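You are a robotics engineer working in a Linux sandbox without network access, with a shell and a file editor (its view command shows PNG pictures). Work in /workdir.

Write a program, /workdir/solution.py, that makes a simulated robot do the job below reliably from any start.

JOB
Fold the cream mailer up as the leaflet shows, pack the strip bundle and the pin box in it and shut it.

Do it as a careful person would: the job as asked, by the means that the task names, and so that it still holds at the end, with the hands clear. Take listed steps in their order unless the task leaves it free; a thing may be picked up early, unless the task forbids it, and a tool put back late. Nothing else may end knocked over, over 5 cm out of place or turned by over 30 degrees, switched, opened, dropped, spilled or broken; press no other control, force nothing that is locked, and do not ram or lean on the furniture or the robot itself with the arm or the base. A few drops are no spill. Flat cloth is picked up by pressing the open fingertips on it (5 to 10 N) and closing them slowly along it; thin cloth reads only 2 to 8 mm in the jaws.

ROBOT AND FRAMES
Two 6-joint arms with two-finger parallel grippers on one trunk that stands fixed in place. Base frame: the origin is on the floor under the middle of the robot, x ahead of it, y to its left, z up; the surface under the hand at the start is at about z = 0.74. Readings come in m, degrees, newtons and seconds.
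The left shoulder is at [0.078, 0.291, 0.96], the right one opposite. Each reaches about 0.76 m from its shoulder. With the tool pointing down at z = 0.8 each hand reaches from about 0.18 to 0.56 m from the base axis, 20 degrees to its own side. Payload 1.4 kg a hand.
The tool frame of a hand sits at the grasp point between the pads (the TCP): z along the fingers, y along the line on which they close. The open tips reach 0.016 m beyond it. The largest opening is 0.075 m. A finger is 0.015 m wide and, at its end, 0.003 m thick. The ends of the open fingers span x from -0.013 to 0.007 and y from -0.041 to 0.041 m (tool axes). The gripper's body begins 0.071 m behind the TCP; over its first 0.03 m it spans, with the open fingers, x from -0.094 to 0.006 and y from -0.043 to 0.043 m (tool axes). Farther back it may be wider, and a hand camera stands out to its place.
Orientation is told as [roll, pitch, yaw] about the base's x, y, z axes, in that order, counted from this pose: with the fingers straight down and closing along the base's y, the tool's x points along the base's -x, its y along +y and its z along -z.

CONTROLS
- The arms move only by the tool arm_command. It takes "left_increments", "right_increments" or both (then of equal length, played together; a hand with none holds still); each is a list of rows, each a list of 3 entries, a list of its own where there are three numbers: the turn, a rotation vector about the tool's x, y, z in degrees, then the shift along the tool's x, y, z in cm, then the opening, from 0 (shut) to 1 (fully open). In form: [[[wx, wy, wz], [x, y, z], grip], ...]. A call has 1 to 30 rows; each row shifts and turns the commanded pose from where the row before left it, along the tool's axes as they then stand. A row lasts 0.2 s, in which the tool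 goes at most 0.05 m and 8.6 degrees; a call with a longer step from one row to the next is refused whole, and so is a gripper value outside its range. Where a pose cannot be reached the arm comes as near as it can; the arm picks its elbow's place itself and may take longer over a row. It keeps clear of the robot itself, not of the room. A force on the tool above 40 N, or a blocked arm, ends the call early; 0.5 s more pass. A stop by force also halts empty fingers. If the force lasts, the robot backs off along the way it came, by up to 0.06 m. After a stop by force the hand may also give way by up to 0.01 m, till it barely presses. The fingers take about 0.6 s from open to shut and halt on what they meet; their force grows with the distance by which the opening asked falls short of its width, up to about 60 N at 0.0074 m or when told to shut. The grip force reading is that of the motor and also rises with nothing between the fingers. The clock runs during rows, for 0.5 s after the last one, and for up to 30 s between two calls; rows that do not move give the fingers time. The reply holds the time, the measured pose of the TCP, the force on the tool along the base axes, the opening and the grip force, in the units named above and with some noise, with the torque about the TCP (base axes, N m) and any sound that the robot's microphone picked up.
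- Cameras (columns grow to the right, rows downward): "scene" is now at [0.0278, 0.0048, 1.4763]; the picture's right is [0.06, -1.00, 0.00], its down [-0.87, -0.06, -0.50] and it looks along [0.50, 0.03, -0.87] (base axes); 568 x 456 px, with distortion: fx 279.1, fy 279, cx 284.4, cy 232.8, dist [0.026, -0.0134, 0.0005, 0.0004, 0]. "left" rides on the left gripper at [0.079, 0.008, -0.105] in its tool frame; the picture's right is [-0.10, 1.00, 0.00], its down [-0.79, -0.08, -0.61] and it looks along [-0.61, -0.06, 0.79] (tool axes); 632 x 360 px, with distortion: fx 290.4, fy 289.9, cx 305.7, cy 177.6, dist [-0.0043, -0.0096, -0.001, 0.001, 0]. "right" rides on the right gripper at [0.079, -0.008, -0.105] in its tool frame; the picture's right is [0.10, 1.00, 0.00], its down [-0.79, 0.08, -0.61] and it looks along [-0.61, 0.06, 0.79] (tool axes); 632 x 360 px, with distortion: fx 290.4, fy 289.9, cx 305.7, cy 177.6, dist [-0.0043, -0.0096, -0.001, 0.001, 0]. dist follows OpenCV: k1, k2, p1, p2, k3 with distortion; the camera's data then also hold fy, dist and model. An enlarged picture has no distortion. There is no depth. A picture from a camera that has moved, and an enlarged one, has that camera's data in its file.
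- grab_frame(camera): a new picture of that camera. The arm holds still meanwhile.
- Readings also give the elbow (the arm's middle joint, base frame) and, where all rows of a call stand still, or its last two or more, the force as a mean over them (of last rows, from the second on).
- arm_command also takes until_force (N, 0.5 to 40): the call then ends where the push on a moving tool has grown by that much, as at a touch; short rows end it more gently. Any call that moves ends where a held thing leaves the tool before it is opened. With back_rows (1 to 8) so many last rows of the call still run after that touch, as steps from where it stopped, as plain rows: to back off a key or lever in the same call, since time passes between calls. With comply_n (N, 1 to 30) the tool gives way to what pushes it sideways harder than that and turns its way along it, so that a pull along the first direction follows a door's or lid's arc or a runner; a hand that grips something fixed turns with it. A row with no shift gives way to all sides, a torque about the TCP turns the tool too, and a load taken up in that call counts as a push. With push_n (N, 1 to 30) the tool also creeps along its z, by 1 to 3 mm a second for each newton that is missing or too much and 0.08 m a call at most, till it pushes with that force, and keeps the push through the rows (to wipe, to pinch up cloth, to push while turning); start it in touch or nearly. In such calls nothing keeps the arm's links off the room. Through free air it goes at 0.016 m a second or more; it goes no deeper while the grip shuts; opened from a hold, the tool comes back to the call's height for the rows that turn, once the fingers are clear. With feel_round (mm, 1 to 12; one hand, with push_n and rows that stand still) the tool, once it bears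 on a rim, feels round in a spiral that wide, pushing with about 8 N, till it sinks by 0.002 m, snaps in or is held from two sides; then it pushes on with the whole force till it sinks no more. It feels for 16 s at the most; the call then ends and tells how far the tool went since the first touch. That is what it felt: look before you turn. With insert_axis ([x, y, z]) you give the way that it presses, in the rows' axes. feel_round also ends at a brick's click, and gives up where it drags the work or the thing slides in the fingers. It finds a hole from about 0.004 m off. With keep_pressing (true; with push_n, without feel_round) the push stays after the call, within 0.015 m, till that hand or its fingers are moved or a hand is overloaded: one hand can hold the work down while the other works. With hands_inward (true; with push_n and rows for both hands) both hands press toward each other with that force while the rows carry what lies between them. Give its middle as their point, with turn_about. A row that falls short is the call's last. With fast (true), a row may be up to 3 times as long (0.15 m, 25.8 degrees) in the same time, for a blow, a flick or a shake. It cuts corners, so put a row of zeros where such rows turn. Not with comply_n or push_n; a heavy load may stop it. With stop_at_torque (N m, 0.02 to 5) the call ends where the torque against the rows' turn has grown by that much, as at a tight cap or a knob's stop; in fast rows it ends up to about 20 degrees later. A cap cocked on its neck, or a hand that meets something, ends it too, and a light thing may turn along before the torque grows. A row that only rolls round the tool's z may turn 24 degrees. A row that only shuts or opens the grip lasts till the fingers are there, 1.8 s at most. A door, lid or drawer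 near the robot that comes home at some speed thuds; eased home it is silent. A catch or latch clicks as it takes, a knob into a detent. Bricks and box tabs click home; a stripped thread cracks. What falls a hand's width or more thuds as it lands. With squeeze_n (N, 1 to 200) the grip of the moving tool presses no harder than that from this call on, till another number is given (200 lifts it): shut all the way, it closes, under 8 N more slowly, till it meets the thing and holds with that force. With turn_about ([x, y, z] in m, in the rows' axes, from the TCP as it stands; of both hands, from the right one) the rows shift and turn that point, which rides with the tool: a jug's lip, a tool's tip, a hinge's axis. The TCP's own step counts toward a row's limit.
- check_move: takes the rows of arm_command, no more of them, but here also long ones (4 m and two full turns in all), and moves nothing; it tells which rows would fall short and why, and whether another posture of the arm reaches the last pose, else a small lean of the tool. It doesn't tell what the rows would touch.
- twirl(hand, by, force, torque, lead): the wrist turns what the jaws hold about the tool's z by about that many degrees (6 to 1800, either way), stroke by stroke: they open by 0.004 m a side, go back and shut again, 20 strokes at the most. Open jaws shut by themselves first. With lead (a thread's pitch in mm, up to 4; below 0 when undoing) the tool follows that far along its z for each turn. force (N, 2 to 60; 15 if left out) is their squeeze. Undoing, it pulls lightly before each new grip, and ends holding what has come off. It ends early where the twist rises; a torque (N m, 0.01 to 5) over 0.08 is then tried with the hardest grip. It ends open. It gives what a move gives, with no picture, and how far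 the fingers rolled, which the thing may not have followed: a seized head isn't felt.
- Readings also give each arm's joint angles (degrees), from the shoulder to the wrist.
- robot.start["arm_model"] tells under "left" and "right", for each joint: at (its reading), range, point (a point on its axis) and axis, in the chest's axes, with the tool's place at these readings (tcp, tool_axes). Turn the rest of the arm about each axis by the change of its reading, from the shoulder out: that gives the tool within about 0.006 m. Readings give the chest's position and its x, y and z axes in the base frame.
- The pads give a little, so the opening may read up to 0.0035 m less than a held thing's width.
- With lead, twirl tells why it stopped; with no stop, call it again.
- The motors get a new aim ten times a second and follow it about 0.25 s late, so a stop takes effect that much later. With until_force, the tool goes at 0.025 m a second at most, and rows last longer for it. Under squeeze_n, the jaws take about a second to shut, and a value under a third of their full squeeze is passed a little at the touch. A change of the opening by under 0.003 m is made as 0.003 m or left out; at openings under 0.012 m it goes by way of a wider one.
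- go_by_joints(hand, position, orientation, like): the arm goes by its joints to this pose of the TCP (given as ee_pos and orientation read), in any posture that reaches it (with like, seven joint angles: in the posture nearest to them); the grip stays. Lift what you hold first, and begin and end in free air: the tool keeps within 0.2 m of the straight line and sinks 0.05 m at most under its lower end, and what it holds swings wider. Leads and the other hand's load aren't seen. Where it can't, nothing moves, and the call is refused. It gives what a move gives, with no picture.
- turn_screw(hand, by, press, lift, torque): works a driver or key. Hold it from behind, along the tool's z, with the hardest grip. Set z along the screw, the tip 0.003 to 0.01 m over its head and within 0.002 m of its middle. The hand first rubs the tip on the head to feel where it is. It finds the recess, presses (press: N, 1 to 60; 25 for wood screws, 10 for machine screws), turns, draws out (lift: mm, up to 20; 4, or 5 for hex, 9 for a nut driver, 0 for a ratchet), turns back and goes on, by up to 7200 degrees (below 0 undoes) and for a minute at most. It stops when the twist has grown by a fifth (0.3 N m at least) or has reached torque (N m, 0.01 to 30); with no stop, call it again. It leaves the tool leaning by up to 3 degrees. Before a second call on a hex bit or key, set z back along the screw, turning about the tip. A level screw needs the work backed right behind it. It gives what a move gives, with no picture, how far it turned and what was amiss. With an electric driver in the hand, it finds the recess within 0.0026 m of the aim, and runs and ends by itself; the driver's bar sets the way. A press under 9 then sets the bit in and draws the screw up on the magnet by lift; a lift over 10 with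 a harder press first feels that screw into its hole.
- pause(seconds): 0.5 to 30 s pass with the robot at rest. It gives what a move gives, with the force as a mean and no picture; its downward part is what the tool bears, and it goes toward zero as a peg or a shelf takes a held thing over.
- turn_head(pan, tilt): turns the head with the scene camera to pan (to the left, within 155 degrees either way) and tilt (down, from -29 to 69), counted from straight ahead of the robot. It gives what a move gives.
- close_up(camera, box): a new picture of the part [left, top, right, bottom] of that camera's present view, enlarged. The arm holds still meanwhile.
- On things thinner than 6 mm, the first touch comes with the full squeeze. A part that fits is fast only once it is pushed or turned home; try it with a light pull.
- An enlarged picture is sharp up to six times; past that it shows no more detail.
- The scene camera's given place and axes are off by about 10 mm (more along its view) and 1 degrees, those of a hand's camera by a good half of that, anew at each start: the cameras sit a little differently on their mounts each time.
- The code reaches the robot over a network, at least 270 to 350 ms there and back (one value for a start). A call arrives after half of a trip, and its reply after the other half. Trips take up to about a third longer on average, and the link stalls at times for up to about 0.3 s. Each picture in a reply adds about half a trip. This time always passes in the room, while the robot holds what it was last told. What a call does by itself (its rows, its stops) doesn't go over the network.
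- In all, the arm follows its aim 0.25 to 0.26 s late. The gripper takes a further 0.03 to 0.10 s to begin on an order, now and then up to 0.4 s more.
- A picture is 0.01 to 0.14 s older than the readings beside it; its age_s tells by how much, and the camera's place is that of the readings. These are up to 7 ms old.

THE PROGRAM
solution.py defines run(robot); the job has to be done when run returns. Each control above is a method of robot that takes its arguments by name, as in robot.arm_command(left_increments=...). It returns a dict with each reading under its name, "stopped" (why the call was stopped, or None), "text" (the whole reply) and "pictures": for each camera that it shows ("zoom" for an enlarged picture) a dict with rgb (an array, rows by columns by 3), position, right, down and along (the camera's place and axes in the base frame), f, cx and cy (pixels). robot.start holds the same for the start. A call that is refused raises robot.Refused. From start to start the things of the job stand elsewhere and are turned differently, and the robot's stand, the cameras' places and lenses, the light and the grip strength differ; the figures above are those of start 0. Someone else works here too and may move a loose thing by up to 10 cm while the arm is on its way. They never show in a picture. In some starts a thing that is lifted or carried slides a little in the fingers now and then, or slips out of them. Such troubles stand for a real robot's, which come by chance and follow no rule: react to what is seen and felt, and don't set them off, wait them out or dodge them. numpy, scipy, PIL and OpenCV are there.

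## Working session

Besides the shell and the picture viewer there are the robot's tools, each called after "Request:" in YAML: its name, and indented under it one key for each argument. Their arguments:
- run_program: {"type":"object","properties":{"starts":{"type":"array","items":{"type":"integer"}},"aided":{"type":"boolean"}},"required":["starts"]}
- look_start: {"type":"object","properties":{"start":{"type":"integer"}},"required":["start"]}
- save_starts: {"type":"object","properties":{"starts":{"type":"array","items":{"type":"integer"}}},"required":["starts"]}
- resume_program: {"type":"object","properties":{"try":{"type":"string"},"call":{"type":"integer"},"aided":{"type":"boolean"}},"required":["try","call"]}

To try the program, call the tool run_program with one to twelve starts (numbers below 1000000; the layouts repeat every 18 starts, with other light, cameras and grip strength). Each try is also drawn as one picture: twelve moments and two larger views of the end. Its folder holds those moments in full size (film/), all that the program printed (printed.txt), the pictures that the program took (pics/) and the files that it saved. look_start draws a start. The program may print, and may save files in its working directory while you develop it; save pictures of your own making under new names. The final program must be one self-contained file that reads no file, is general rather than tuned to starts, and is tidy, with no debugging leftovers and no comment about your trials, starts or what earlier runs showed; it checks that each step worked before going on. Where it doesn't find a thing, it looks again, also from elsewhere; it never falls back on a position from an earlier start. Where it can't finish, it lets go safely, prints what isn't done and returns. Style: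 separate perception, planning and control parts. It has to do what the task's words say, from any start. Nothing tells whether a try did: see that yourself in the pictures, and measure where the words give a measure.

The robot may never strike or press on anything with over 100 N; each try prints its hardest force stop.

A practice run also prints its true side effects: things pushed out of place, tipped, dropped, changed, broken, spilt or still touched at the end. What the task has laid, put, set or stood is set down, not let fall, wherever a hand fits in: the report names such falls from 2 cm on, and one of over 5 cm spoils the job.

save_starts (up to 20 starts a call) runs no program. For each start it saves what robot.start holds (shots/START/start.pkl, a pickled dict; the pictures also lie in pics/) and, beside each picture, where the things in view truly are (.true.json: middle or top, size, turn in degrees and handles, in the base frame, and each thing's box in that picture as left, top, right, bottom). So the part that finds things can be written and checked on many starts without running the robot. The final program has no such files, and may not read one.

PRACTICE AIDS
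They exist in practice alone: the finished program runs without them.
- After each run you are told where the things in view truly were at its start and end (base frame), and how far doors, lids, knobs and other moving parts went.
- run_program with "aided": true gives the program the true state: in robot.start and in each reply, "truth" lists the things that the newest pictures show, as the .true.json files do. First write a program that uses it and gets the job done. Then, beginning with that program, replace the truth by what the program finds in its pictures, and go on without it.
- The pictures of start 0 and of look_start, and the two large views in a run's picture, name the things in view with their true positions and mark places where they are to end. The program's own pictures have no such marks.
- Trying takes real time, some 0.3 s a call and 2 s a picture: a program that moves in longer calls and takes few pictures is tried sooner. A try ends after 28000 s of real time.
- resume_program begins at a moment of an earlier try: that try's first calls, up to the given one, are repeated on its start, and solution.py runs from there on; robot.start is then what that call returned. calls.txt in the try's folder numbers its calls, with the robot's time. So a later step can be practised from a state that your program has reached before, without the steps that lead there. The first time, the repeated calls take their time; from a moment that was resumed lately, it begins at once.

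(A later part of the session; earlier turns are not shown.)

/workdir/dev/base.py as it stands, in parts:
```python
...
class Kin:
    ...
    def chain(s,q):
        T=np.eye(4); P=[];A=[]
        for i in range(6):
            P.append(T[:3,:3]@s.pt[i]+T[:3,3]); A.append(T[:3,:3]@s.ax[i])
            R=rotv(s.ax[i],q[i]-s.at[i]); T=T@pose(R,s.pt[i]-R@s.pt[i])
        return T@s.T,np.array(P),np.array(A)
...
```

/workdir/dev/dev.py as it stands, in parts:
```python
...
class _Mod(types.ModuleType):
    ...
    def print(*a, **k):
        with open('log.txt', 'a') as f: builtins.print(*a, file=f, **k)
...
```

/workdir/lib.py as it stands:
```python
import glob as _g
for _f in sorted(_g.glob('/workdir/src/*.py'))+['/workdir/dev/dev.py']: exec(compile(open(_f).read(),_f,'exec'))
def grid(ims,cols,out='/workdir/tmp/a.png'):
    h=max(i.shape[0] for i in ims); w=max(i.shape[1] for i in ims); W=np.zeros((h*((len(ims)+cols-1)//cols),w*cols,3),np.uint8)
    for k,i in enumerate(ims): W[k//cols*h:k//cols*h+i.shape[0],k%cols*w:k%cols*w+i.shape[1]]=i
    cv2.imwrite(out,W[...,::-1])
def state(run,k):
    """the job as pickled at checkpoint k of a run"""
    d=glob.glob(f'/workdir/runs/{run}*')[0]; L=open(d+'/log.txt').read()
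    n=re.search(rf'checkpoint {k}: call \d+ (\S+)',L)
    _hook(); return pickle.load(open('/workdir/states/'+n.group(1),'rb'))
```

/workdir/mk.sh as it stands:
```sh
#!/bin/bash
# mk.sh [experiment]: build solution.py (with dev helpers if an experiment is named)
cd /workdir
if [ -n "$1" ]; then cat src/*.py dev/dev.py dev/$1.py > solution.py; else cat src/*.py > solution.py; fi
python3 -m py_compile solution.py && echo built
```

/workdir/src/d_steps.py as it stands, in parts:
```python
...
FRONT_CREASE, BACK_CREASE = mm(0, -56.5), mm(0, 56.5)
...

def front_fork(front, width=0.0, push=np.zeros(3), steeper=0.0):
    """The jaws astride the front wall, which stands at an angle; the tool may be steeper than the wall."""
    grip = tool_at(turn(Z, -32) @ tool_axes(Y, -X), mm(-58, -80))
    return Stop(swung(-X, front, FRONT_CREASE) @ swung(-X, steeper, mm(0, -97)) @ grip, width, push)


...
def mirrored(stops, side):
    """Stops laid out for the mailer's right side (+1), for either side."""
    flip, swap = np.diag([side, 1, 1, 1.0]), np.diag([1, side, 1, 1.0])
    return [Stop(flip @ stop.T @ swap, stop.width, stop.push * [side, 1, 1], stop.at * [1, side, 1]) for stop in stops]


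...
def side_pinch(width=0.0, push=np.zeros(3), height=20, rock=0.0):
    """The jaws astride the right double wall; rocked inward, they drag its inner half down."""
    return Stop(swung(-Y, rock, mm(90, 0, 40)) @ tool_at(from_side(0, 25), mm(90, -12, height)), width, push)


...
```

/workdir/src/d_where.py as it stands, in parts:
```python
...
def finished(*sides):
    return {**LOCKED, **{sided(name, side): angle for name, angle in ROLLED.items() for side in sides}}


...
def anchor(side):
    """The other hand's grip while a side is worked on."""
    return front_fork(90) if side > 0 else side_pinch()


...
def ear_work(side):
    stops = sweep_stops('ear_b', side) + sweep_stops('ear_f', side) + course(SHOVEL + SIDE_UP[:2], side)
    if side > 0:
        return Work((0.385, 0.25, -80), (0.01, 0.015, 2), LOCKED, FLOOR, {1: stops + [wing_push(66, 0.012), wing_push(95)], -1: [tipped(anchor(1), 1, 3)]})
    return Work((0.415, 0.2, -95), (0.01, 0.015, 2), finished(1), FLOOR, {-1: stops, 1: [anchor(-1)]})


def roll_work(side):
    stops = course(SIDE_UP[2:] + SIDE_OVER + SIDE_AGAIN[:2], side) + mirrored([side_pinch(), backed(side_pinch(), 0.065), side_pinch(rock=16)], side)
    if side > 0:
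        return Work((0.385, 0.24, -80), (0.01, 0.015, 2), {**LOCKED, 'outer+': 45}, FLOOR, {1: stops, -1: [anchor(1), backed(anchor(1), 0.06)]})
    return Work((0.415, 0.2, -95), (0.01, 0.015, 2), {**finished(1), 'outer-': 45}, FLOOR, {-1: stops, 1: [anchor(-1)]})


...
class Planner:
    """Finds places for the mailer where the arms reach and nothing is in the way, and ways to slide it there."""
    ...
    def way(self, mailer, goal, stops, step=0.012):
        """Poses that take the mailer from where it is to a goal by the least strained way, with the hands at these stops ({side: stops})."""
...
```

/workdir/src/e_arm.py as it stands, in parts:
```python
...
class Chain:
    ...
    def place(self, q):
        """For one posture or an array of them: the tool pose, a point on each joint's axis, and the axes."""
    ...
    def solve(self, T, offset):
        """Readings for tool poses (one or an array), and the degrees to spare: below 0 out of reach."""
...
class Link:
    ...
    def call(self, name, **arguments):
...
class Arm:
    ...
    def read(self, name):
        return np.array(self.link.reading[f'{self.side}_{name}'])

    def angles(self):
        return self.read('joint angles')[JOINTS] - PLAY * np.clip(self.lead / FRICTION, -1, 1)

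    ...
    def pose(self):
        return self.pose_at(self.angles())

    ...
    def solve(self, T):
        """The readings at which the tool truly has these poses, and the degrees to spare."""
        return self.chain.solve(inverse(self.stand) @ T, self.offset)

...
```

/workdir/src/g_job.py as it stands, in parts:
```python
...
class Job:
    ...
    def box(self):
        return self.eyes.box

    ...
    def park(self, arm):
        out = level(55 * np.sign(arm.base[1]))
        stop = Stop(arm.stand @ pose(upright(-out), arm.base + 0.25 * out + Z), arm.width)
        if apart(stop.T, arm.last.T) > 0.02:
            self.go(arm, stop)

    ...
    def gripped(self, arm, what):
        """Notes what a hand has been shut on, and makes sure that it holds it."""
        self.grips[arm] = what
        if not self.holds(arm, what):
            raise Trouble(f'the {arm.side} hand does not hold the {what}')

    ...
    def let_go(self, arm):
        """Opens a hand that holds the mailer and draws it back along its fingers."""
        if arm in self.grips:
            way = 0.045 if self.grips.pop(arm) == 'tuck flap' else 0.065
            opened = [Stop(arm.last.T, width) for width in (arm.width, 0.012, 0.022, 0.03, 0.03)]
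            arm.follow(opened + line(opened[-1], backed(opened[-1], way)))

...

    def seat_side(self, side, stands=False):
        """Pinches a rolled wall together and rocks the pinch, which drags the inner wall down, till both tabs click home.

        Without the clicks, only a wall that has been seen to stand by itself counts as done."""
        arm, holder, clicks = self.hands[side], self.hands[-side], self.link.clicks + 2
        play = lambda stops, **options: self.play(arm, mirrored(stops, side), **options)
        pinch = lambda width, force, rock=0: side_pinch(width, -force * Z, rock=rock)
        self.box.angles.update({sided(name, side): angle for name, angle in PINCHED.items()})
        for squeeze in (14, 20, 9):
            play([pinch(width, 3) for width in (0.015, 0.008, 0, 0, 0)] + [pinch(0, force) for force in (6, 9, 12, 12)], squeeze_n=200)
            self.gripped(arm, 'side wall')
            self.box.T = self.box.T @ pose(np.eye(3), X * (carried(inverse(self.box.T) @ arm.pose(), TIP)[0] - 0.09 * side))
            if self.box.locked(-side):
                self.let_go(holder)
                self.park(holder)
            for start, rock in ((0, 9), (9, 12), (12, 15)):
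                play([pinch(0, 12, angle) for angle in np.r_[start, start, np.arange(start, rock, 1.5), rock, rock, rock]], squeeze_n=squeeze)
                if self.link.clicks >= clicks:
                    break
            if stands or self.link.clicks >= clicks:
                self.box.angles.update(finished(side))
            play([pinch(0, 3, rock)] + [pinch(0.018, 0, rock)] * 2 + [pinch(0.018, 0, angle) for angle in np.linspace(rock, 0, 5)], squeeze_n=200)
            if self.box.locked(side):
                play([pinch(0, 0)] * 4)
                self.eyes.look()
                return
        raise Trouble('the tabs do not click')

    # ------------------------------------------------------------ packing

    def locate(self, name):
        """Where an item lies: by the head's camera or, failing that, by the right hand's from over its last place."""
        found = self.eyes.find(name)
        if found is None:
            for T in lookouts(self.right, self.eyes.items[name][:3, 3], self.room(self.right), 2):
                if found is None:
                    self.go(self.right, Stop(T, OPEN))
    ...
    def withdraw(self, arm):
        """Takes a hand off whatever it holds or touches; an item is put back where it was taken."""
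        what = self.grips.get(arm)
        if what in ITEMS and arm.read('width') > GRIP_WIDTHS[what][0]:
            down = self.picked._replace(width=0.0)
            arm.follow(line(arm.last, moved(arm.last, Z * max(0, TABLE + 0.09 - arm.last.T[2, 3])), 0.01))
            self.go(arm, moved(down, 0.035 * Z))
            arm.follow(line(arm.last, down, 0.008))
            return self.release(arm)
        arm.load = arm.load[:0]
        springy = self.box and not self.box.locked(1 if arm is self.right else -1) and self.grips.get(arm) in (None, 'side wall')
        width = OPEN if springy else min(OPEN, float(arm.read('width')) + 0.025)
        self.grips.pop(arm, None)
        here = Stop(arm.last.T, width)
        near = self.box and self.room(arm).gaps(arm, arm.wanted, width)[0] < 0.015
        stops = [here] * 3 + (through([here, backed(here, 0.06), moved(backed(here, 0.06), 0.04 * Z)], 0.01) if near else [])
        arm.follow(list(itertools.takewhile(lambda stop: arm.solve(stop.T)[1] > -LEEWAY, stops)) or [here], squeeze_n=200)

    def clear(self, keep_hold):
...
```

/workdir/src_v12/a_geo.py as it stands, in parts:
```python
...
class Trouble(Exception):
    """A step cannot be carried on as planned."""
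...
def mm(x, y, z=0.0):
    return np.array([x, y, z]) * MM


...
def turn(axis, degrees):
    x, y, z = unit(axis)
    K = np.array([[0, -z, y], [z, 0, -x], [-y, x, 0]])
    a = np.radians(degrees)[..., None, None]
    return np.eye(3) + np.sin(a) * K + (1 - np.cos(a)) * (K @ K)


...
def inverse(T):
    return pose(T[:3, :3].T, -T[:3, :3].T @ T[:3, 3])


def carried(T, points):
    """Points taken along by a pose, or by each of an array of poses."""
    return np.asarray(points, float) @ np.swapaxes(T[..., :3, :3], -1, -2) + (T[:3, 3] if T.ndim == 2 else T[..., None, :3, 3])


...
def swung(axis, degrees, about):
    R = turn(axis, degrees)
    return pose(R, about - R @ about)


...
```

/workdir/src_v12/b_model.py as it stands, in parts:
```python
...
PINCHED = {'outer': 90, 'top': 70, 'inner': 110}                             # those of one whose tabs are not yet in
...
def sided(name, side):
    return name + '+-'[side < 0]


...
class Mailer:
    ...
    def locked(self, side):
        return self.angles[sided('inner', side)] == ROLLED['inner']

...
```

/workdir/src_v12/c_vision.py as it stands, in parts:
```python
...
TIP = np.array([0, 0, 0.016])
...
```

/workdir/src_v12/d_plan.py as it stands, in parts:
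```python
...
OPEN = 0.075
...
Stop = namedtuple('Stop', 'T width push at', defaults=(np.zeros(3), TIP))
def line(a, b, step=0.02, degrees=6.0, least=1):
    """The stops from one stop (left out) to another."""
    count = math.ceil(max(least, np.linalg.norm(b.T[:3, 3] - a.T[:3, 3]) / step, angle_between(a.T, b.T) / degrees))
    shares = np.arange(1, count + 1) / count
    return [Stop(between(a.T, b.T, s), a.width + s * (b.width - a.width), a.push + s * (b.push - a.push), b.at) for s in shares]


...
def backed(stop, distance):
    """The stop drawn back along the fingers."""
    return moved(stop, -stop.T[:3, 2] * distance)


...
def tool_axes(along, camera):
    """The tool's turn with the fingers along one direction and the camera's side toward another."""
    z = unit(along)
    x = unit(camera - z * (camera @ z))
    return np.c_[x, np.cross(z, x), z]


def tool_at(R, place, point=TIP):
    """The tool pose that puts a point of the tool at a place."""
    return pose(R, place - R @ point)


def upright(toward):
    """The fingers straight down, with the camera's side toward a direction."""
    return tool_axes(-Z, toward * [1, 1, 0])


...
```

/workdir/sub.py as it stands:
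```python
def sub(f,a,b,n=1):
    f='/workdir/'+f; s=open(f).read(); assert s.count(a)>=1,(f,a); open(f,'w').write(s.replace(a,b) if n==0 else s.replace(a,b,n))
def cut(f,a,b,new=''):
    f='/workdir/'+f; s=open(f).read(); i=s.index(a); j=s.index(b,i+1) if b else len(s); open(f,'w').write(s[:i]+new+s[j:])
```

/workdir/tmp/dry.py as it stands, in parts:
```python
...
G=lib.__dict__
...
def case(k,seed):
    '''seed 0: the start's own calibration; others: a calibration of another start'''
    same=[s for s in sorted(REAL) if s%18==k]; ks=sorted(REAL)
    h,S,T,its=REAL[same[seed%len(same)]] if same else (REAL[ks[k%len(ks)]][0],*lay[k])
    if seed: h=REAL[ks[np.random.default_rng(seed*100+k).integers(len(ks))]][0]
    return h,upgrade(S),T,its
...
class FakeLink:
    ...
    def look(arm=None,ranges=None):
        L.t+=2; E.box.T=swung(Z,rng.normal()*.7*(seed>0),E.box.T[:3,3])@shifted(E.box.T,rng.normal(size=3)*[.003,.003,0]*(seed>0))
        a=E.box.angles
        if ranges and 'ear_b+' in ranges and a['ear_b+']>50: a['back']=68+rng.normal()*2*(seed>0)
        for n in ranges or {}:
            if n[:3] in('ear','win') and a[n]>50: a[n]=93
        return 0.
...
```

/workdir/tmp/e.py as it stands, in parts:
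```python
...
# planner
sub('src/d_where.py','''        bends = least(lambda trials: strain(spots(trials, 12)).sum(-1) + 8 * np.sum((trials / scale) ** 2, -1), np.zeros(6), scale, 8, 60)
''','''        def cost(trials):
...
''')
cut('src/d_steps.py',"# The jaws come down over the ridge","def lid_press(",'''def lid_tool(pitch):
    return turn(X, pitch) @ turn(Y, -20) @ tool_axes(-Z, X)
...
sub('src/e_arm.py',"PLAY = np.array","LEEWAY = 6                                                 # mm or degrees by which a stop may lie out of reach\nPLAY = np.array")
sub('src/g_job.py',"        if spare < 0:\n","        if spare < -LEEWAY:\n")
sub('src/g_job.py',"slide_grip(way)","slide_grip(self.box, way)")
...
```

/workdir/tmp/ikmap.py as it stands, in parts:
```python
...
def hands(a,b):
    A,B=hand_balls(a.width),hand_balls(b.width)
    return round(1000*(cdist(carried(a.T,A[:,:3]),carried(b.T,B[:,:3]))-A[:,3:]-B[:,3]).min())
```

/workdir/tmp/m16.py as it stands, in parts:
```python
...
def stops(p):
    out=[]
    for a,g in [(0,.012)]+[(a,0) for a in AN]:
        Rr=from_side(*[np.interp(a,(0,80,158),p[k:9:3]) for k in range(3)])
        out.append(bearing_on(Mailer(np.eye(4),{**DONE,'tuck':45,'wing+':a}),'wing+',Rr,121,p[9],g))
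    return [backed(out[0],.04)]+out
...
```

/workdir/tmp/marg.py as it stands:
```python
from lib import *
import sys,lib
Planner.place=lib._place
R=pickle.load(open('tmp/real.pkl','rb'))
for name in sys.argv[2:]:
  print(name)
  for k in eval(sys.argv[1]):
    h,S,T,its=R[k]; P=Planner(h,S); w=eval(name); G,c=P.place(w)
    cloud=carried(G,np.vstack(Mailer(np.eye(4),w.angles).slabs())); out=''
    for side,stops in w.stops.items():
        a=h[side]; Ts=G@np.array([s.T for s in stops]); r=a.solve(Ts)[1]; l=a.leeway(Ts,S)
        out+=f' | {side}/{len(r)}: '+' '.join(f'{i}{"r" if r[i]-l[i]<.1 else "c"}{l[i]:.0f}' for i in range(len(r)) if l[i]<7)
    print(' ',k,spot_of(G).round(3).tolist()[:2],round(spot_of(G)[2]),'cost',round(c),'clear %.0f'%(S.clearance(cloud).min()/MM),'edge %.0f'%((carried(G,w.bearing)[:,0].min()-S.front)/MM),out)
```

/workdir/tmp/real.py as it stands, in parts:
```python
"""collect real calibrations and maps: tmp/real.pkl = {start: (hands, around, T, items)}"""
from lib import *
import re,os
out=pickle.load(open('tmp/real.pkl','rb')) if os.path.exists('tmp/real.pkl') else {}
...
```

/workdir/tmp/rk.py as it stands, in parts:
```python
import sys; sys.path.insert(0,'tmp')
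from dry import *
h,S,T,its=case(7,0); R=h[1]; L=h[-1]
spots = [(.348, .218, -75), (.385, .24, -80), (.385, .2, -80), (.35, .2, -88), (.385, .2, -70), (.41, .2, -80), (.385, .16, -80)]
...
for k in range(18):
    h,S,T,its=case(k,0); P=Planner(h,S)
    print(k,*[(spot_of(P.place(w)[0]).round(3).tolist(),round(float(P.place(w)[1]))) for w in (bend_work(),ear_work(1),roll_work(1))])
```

```bash
cd /workdir; cat > tmp/ed.py <<'EOF'
from sub import *
sub('src/g_job.py', """        springy = self.box and not self.box.locked(1 if arm is self.right else -1) and self.grips.get(arm) in (None, 'side wall')
        width = OPEN if springy else min(OPEN, float(arm.read('width')) + 0.025)
        self.grips.pop(arm, None)
""", """        self.grips.pop(arm, None)
        width = float(arm.read('width'))
        if width > 0.001:
            springy = width > 0.006 and not (self.box and self.box.locked(1 if arm is self.right else -1))
            width = OPEN if springy else min(OPEN, width + 0.025)
""")
sub('tmp/marg.py', "from lib import *\n", "import sys; sys.path.insert(0,'tmp')\nfrom dry import *\n")
sub('tmp/marg.py', "h,S,T,its=R[k]", "h,S,T,its=case(k,0)")
EOF
python3 tmp/ed.py; cat tmp/real.py | head -20; python3 tmp/real.py | tail -2; python3 tmp/marg.py '[0,1,2,4,8,10,15,16]' 'wall_work()' 'bend_work()' 'front_work()' 'ear_work(1)' 'roll_work(1)'
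```

```text
"""collect real calibrations and maps: tmp/real.pkl = {start: (hands, around, T, items)}"""
from lib import *
import re,os
out=pickle.load(open('tmp/real.pkl','rb')) if os.path.exists('tmp/real.pkl') else {}
for d in sorted(glob.glob('runs/*')):
    if int(d[5:8])<73 or not os.path.exists(d+'/log.txt'): continue
    ck=dict(re.findall(r'== checkpoint (\d+): call \d+ (\S+)',open(d+'/log.txt').read()))
    if '0' in ck and '3' in ck:
        a,b=[pickle.load(open('states/'+ck[k],'rb')) for k in '03']
        for h in b.hands.values(): h.link=None
        out[int(d.split('start')[1])]=(b.hands,upgrade(a.eyes.around),a.box.T,a.eyes.items)
pickle.dump(out,open('tmp/real.pkl','wb'))
for k,(h,S,T,_) in sorted(out.items()): print(k,'front %.3f'%S.front,spot_of(T),[(untwist(a.stand,np.eye(4),a.base+Z)/spread(1,1))[3:].round().tolist() for a in h.values()],h[-1].offset.round(1))
23 front 0.184 [ 0.44  0.26 -3.37] [[-20.0, 13.0, 4.0], [-1.0, 8.0, 1.0]] [-1.4  0.4  0.5 -2.4 -1.4  5.7]
34 front 0.192 [  0.37   0.23 -34.7 ] [[6.0, 6.0, 3.0], [-18.0, 3.0, 2.0]] [ 0.9 -0.6  1.2 -1.6 -1.3 -0.3]
wall_work()
  0 [0.391, 0.111] -22 cost 7 clear 14 edge 96  | -1/8: 
  1 [0.442, 0.202] -11 cost 0 clear 12 edge 108  | -1/8: 
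  2 [0.45, 0.2] -12 cost 0 clear 12 edge 155  | -1/8: 
  4 [0.391, 0.174] -22 cost 4 clear 12 edge 100  | -1/8: 
  8 [0.444, 0.157] -15 cost 1 clear 13 edge 140  | -1/8: 
  10 [0.396, 0.2] -12 cost 2 clear 12 edge 106  | -1/8: 
  15 [0.381, 0.202] -19 cost 4 clear 12 edge 91  | -1/8: 
  16 [0.386, 0.212] -20 cost 4 clear 12 edge 91  | -1/8: 
bend_work()
  0 [0.37, 0.265] 1 cost 7 clear 12 edge 88  | -1/4: 
  1 [0.44, 0.2] -12 cost 0 clear 45 edge 105  | -1/4: 
  2 [0.44, 0.2] -12 cost 0 clear 24 edge 145  | -1/4: 
  4 [0.391, 0.236] -5 cost 3 clear 12 edge 109  | -1/4: 
  8 [0.411, 0.231] -4 cost 2 clear 12 edge 115  | -1/4: 
  10 [0.396, 0.197] -11 cost 1 clear 12 edge 106  | -1/4: 
  15 [0.385, 0.219] -8 cost 3 clear 11 edge 102  | -1/4: 
  16 [0.386, 0.238] -6 cost 3 clear 12 edge 100  | -1/4: 
front_work()
  0 [0.384, 0.166] 14 cost 4 clear 12 edge 92  | -1/5: 
  1 [0.446, 0.199] -12 cost 0 clear 73 edge 112  | -1/5: 
  2 [0.454, 0.2] -4 cost 0 clear 12 edge 165  | -1/5: 
  4 [0.384, 0.198] 14 cost 4 clear 12 edge 96  | -1/5: 
  8 [0.485, 0.146] -19 cost 2 clear 8 edge 179  | -1/5: 
  10 [0.397, 0.195] 7 cost 2 clear 12 edge 110  | -1/5: 
  15 [0.384, 0.225] 12 cost 4 clear 12 edge 98  | -1/5: 
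  16 [0.451, 0.164] -48 cost 3 clear 12 edge 159  | -1/5: 
ear_work(1)
  0 [0.38, 0.25] -81 cost 0 clear 119 edge 121  | 1/20:  | -1/1: 
  1 [0.385, 0.25] -80 cost 0 clear 109 edge 82  | 1/20:  | -1/1: 
  2 [0.385, 0.268] -80 cost 1 clear 72 edge 122  | 1/20:  | -1/1: 
  4 [0.368, 0.296] -81 cost 35 clear 82 edge 115  | 1/20: 15c4 18r5 | -1/1: 0r5
  8 [0.397, 0.296] -81 cost 15 clear 59 edge 128  | 1/20: 15c6 18r6 | -1/1: 
  10 [0.381, 0.259] -81 cost 1 clear 92 edge 123  | 1/20:  | -1/1: 
  15 [0.369, 0.25] -82 cost 4 clear 113 edge 117  | 1/20:  | -1/1: 
  16 [0.34, 0.321] -78 cost 103 clear 56 edge 79  | 1/20: 15c1 18r3 | -1/1: 0r4
roll_work(1)
  0 [0.373, 0.192] -79 cost 12 clear 145 edge 112  | 1/17:  | -1/2: 
  1 [0.38, 0.215] -79 cost 3 clear 125 edge 76  | 1/17:  | -1/2: 
  2 [0.378, 0.21] -79 cost 5 clear 79 edge 114  | 1/17:  | -1/2: 
  4 [0.372, 0.19] -79 cost 13 clear 45 edge 116  | 1/17:  | -1/2: 
  8 [0.379, 0.209] -79 cost 5 clear 26 edge 107  | 1/17:  | -1/2: 
  10 [0.378, 0.205] -79 cost 6 clear 90 edge 118  | 1/17:  | -1/2: 
  15 [0.377, 0.201] -79 cost 7 clear 124 edge 121  | 1/17:  | -1/2: 
  16 [0.375, 0.201] -79 cost 8 clear 19 edge 115  | 1/17:  | -1/2: 
```

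```bash
cd /workdir; cat > tmp/hv.py <<'EOF'
import sys; sys.path.insert(0,'tmp')
from dry import *
for x,sl in ((-50,24),(-66,24),(-64,28),(-58,32)):
    def ff(front, width=0.0, push=np.zeros(3), steeper=0.0):
        return Stop(swung(-X, front, FRONT_CREASE) @ tool_at(turn(Z, -sl) @ tool_axes(Y, -X), mm(x, -80)), width, push)
    G['front_fork']=ff; out=[]
    for k in (4,5,8,12,14,16,17):
        h,S,T,its=case(k,0); P=Planner(h,S); w=ear_work(1); B,c=P.place(w)
        q,sp=h[-1].solve(B@w.stops[-1][0].T); j=np.minimum(q-h[-1].chain.limits[:,0],h[-1].chain.limits[:,1]-q).argmin()
        out.append(f'{k}:{c:.0f}(j{j} {sp:.0f})')
    print(x,sl,*out)
print(h[-1].chain.limits,q)
EOF
python3 tmp/hv.py
```

```text
-50 24 4:17(j5 11) 5:129(j5 1) 8:15(j5 21) 12:25(j5 12) 14:30(j5 9) 16:43(j5 7) 17:178(j5 0)
-66 24 4:18(j5 8) 5:189(j5 -2) 8:15(j5 17) 12:25(j5 8) 14:32(j5 7) 16:60(j5 5) 17:243(j5 -1)
-64 28 4:26(j5 7) 5:231(j5 -0) 8:15(j5 14) 12:31(j5 6) 14:39(j5 7) 16:86(j5 4) 17:319(j5 -4)
-58 32 4:35(j5 5) 5:285(j5 6) 8:15(j5 12) 12:43(j5 5) 14:48(j5 6) 16:103(j5 4) 17:386(j5 -5)
[[-148.  173.]
 [ -88.  118.]
 [   2.  175.]
 [ -88.   88.]
 [   2.  178.]
 [-118.  118.]] [ -38.31   18.72  136.24   39.38   59.27 -123.13]
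```

```bash
cd /workdir; cat > tmp/ed.py <<'EOF'
from sub import *
sub('src/d_steps.py', """def front_fork(front, width=0.0, push=np.zeros(3), steeper=0.0):
    \"\"\"The jaws astride the front wall, which stands at an angle; the tool may be steeper than the wall.\"\"\"
    grip = tool_at(turn(Z, -32) @ tool_axes(Y, -X), mm(-58, -80))
""", """def front_fork(front, width=0.0, push=np.zeros(3), steeper=0.0, aside=False):
    \"\"\"The jaws astride the front wall, which stands at an angle; the tool may be steeper than the wall, or lean well out of the other hand's way.\"\"\"
    x, slant = (-64, -34) if aside else (-50, -24)
    grip = tool_at(turn(Z, slant) @ tool_axes(Y, -X), mm(x, -80))
""")
sub('src/d_where.py', "-1: [anchor(1), backed(anchor(1), 0.06)]}", "-1: [anchor(1), backed(front_fork(90, aside=True), 0.06)]}")
cut('src/g_job.py', "    def seat_side(self", "    # ------------------------------------------------------------ packing", '''    def make_way(self, side):
        """The holding hand gets out of the way of the one that pinches a side wall. Till one side is locked, it still has to keep the front wall upright."""
        holder = self.hands[-side]
        if self.grips.get(holder) == 'front wall':
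            opened, fork = front_fork(90, 0.016), front_fork(90, aside=True)
            self.play(holder, [opened] * 2 + line(opened, fork._replace(width=opened.width), 0.005, 3) + [fork] * 3 + [fork._replace(push=-8 * Z)] * 2)
            self.gripped(holder, 'front wall')
        else:
            self.let_go(holder)
            self.park(holder)

    def seat_side(self, side, stands=False):
        """Pinches a rolled wall together and rocks the pinch, which drags the inner wall down, till both tabs click home.

        Without the clicks, only a wall that has been seen to stand by itself counts as done."""
        arm, clicks = self.hands[side], self.link.clicks + 2
        play = lambda stops, **options: self.play(arm, mirrored(stops, side), **options)
        pinch = lambda width, force, rock=0: side_pinch(width, -force * Z, rock=rock)
        self.box.angles.update({sided(name, side): angle for name, angle in PINCHED.items()})
        for stroke, squeeze in enumerate((14, 20, 9, 14)):
            play([pinch(width, 3) for width in (0.015, 0.008, 0, 0, 0)] + [pinch(0, force) for force in (6, 9, 12, 12)], squeeze_n=200)
            self.gripped(arm, 'side wall')
            self.box.T = self.box.T @ pose(np.eye(3), X * (carried(inverse(self.box.T) @ arm.pose(), TIP)[0] - 0.09 * side))
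            if not stroke:
                self.make_way(side)
            for start, rock in ((0, 9), (9, 12), (12, 15)):
                play([pinch(0, 12, angle) for angle in np.r_[start, start, np.arange(start, rock, 1.5), rock, rock, rock]], squeeze_n=squeeze)
                if self.link.clicks >= clicks:
                    break
            if stands or self.link.clicks >= clicks:
                self.box.angles.update(finished(side))
            play([pinch(0, 3, rock)] + [pinch(0.018, 0, rock)] * 2 + [pinch(0.018, 0, angle) for angle in np.linspace(rock, 0, 5)], squeeze_n=200)
            if self.box.locked(side):
                play([pinch(0, 0)] * 4)
                self.eyes.look()
                return
        raise Trouble('the tabs do not click')

''')
EOF
python3 tmp/ed.py; timeout 570 python3 tmp/dry.py 'range(18)' '[0]' | cut -c1-170
```

```text
0 0 ok calls 162 t 682 | gap -2 approach/go/[0.53 0.41 0.82 0.02]32 | spare 3 lay_blank
1 0 ok calls 161 t 680 | gap 9 lay_blank/go/[0.57 0.35 0.96 0.04]52 | spare 7 fold_back
2 0 ok calls 166 t 693 | gap 6 approach/go/stand | spare 9 shut_lid
3 0 ok calls 152 t 632 | gap 19 shut_lid/play/stand | spare 7 shut_lid
4 0 ok calls 165 t 700 | gap -10 lay_blank/[ 0.34 -0.02  0.77  0.01]22 | spare 6 roll_side/shovel
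5 0 ok calls 152 t 629 | gap -7 fold_back/play/[0.36 0.06 0.78 0.02]42 | spare -4 roll_side/shovel
6 0 ok calls 168 t 711 | gap -3 fold_flap/play/[0.58 0.4  0.82 0.02]30 | spare 7 shut_lid
7 0 ok calls 157 t 656 | gap 1 lay_blank/stand | spare 7 shut_lid
8 0 ok calls 159 t 671 | gap -6 fold_back/play/[0.32 0.04 0.78 0.02]42 | spare 8 fold_back
9 0 ok calls 152 t 632 | gap 7 approach/go/stand | spare 8 shut_lid
10 0 ok calls 156 t 644 | gap 4 fold_back/play/stand | spare 7 shut_lid
11 0 ok calls 151 t 626 | gap 13 stand_back/go/[ 0.44 -0.06  0.8   0.02]49 | spare 6 shut_lid
12 0 ok calls 162 t 664 | gap 1 fold_back/play/[0.35 0.01 0.79 0.02]38 | spare 6 roll_side/shovel
13 0 ok calls 156 t 642 | gap -5 fold_flap/play/[0.51 0.42 0.88 0.04]52 | spare 10 shut_lid
14 0 ok calls 162 t 671 | gap -3 raise_wall/play/[0.45 0.07 0.78 0.01]23 | spare 4 roll_side/shovel
15 0 ok calls 172 t 736 | gap -11 lay_blank/[ 0.3  -0.07  0.77  0.01]22 | spare 7 shut_lid
16 0 ok calls 156 t 644 | gap 4 take_front/play/[0.34 0.03 0.79 0.02]38 | spare 2 roll_side/shovel
17 0 ok calls 158 t 652 | gap -14 steady/press/[0.39 0.08 0.77 0.01]17 | spare -5 roll_side/shovel
```

```bash
cd /workdir
./mk.sh s1
```

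```text
built
```

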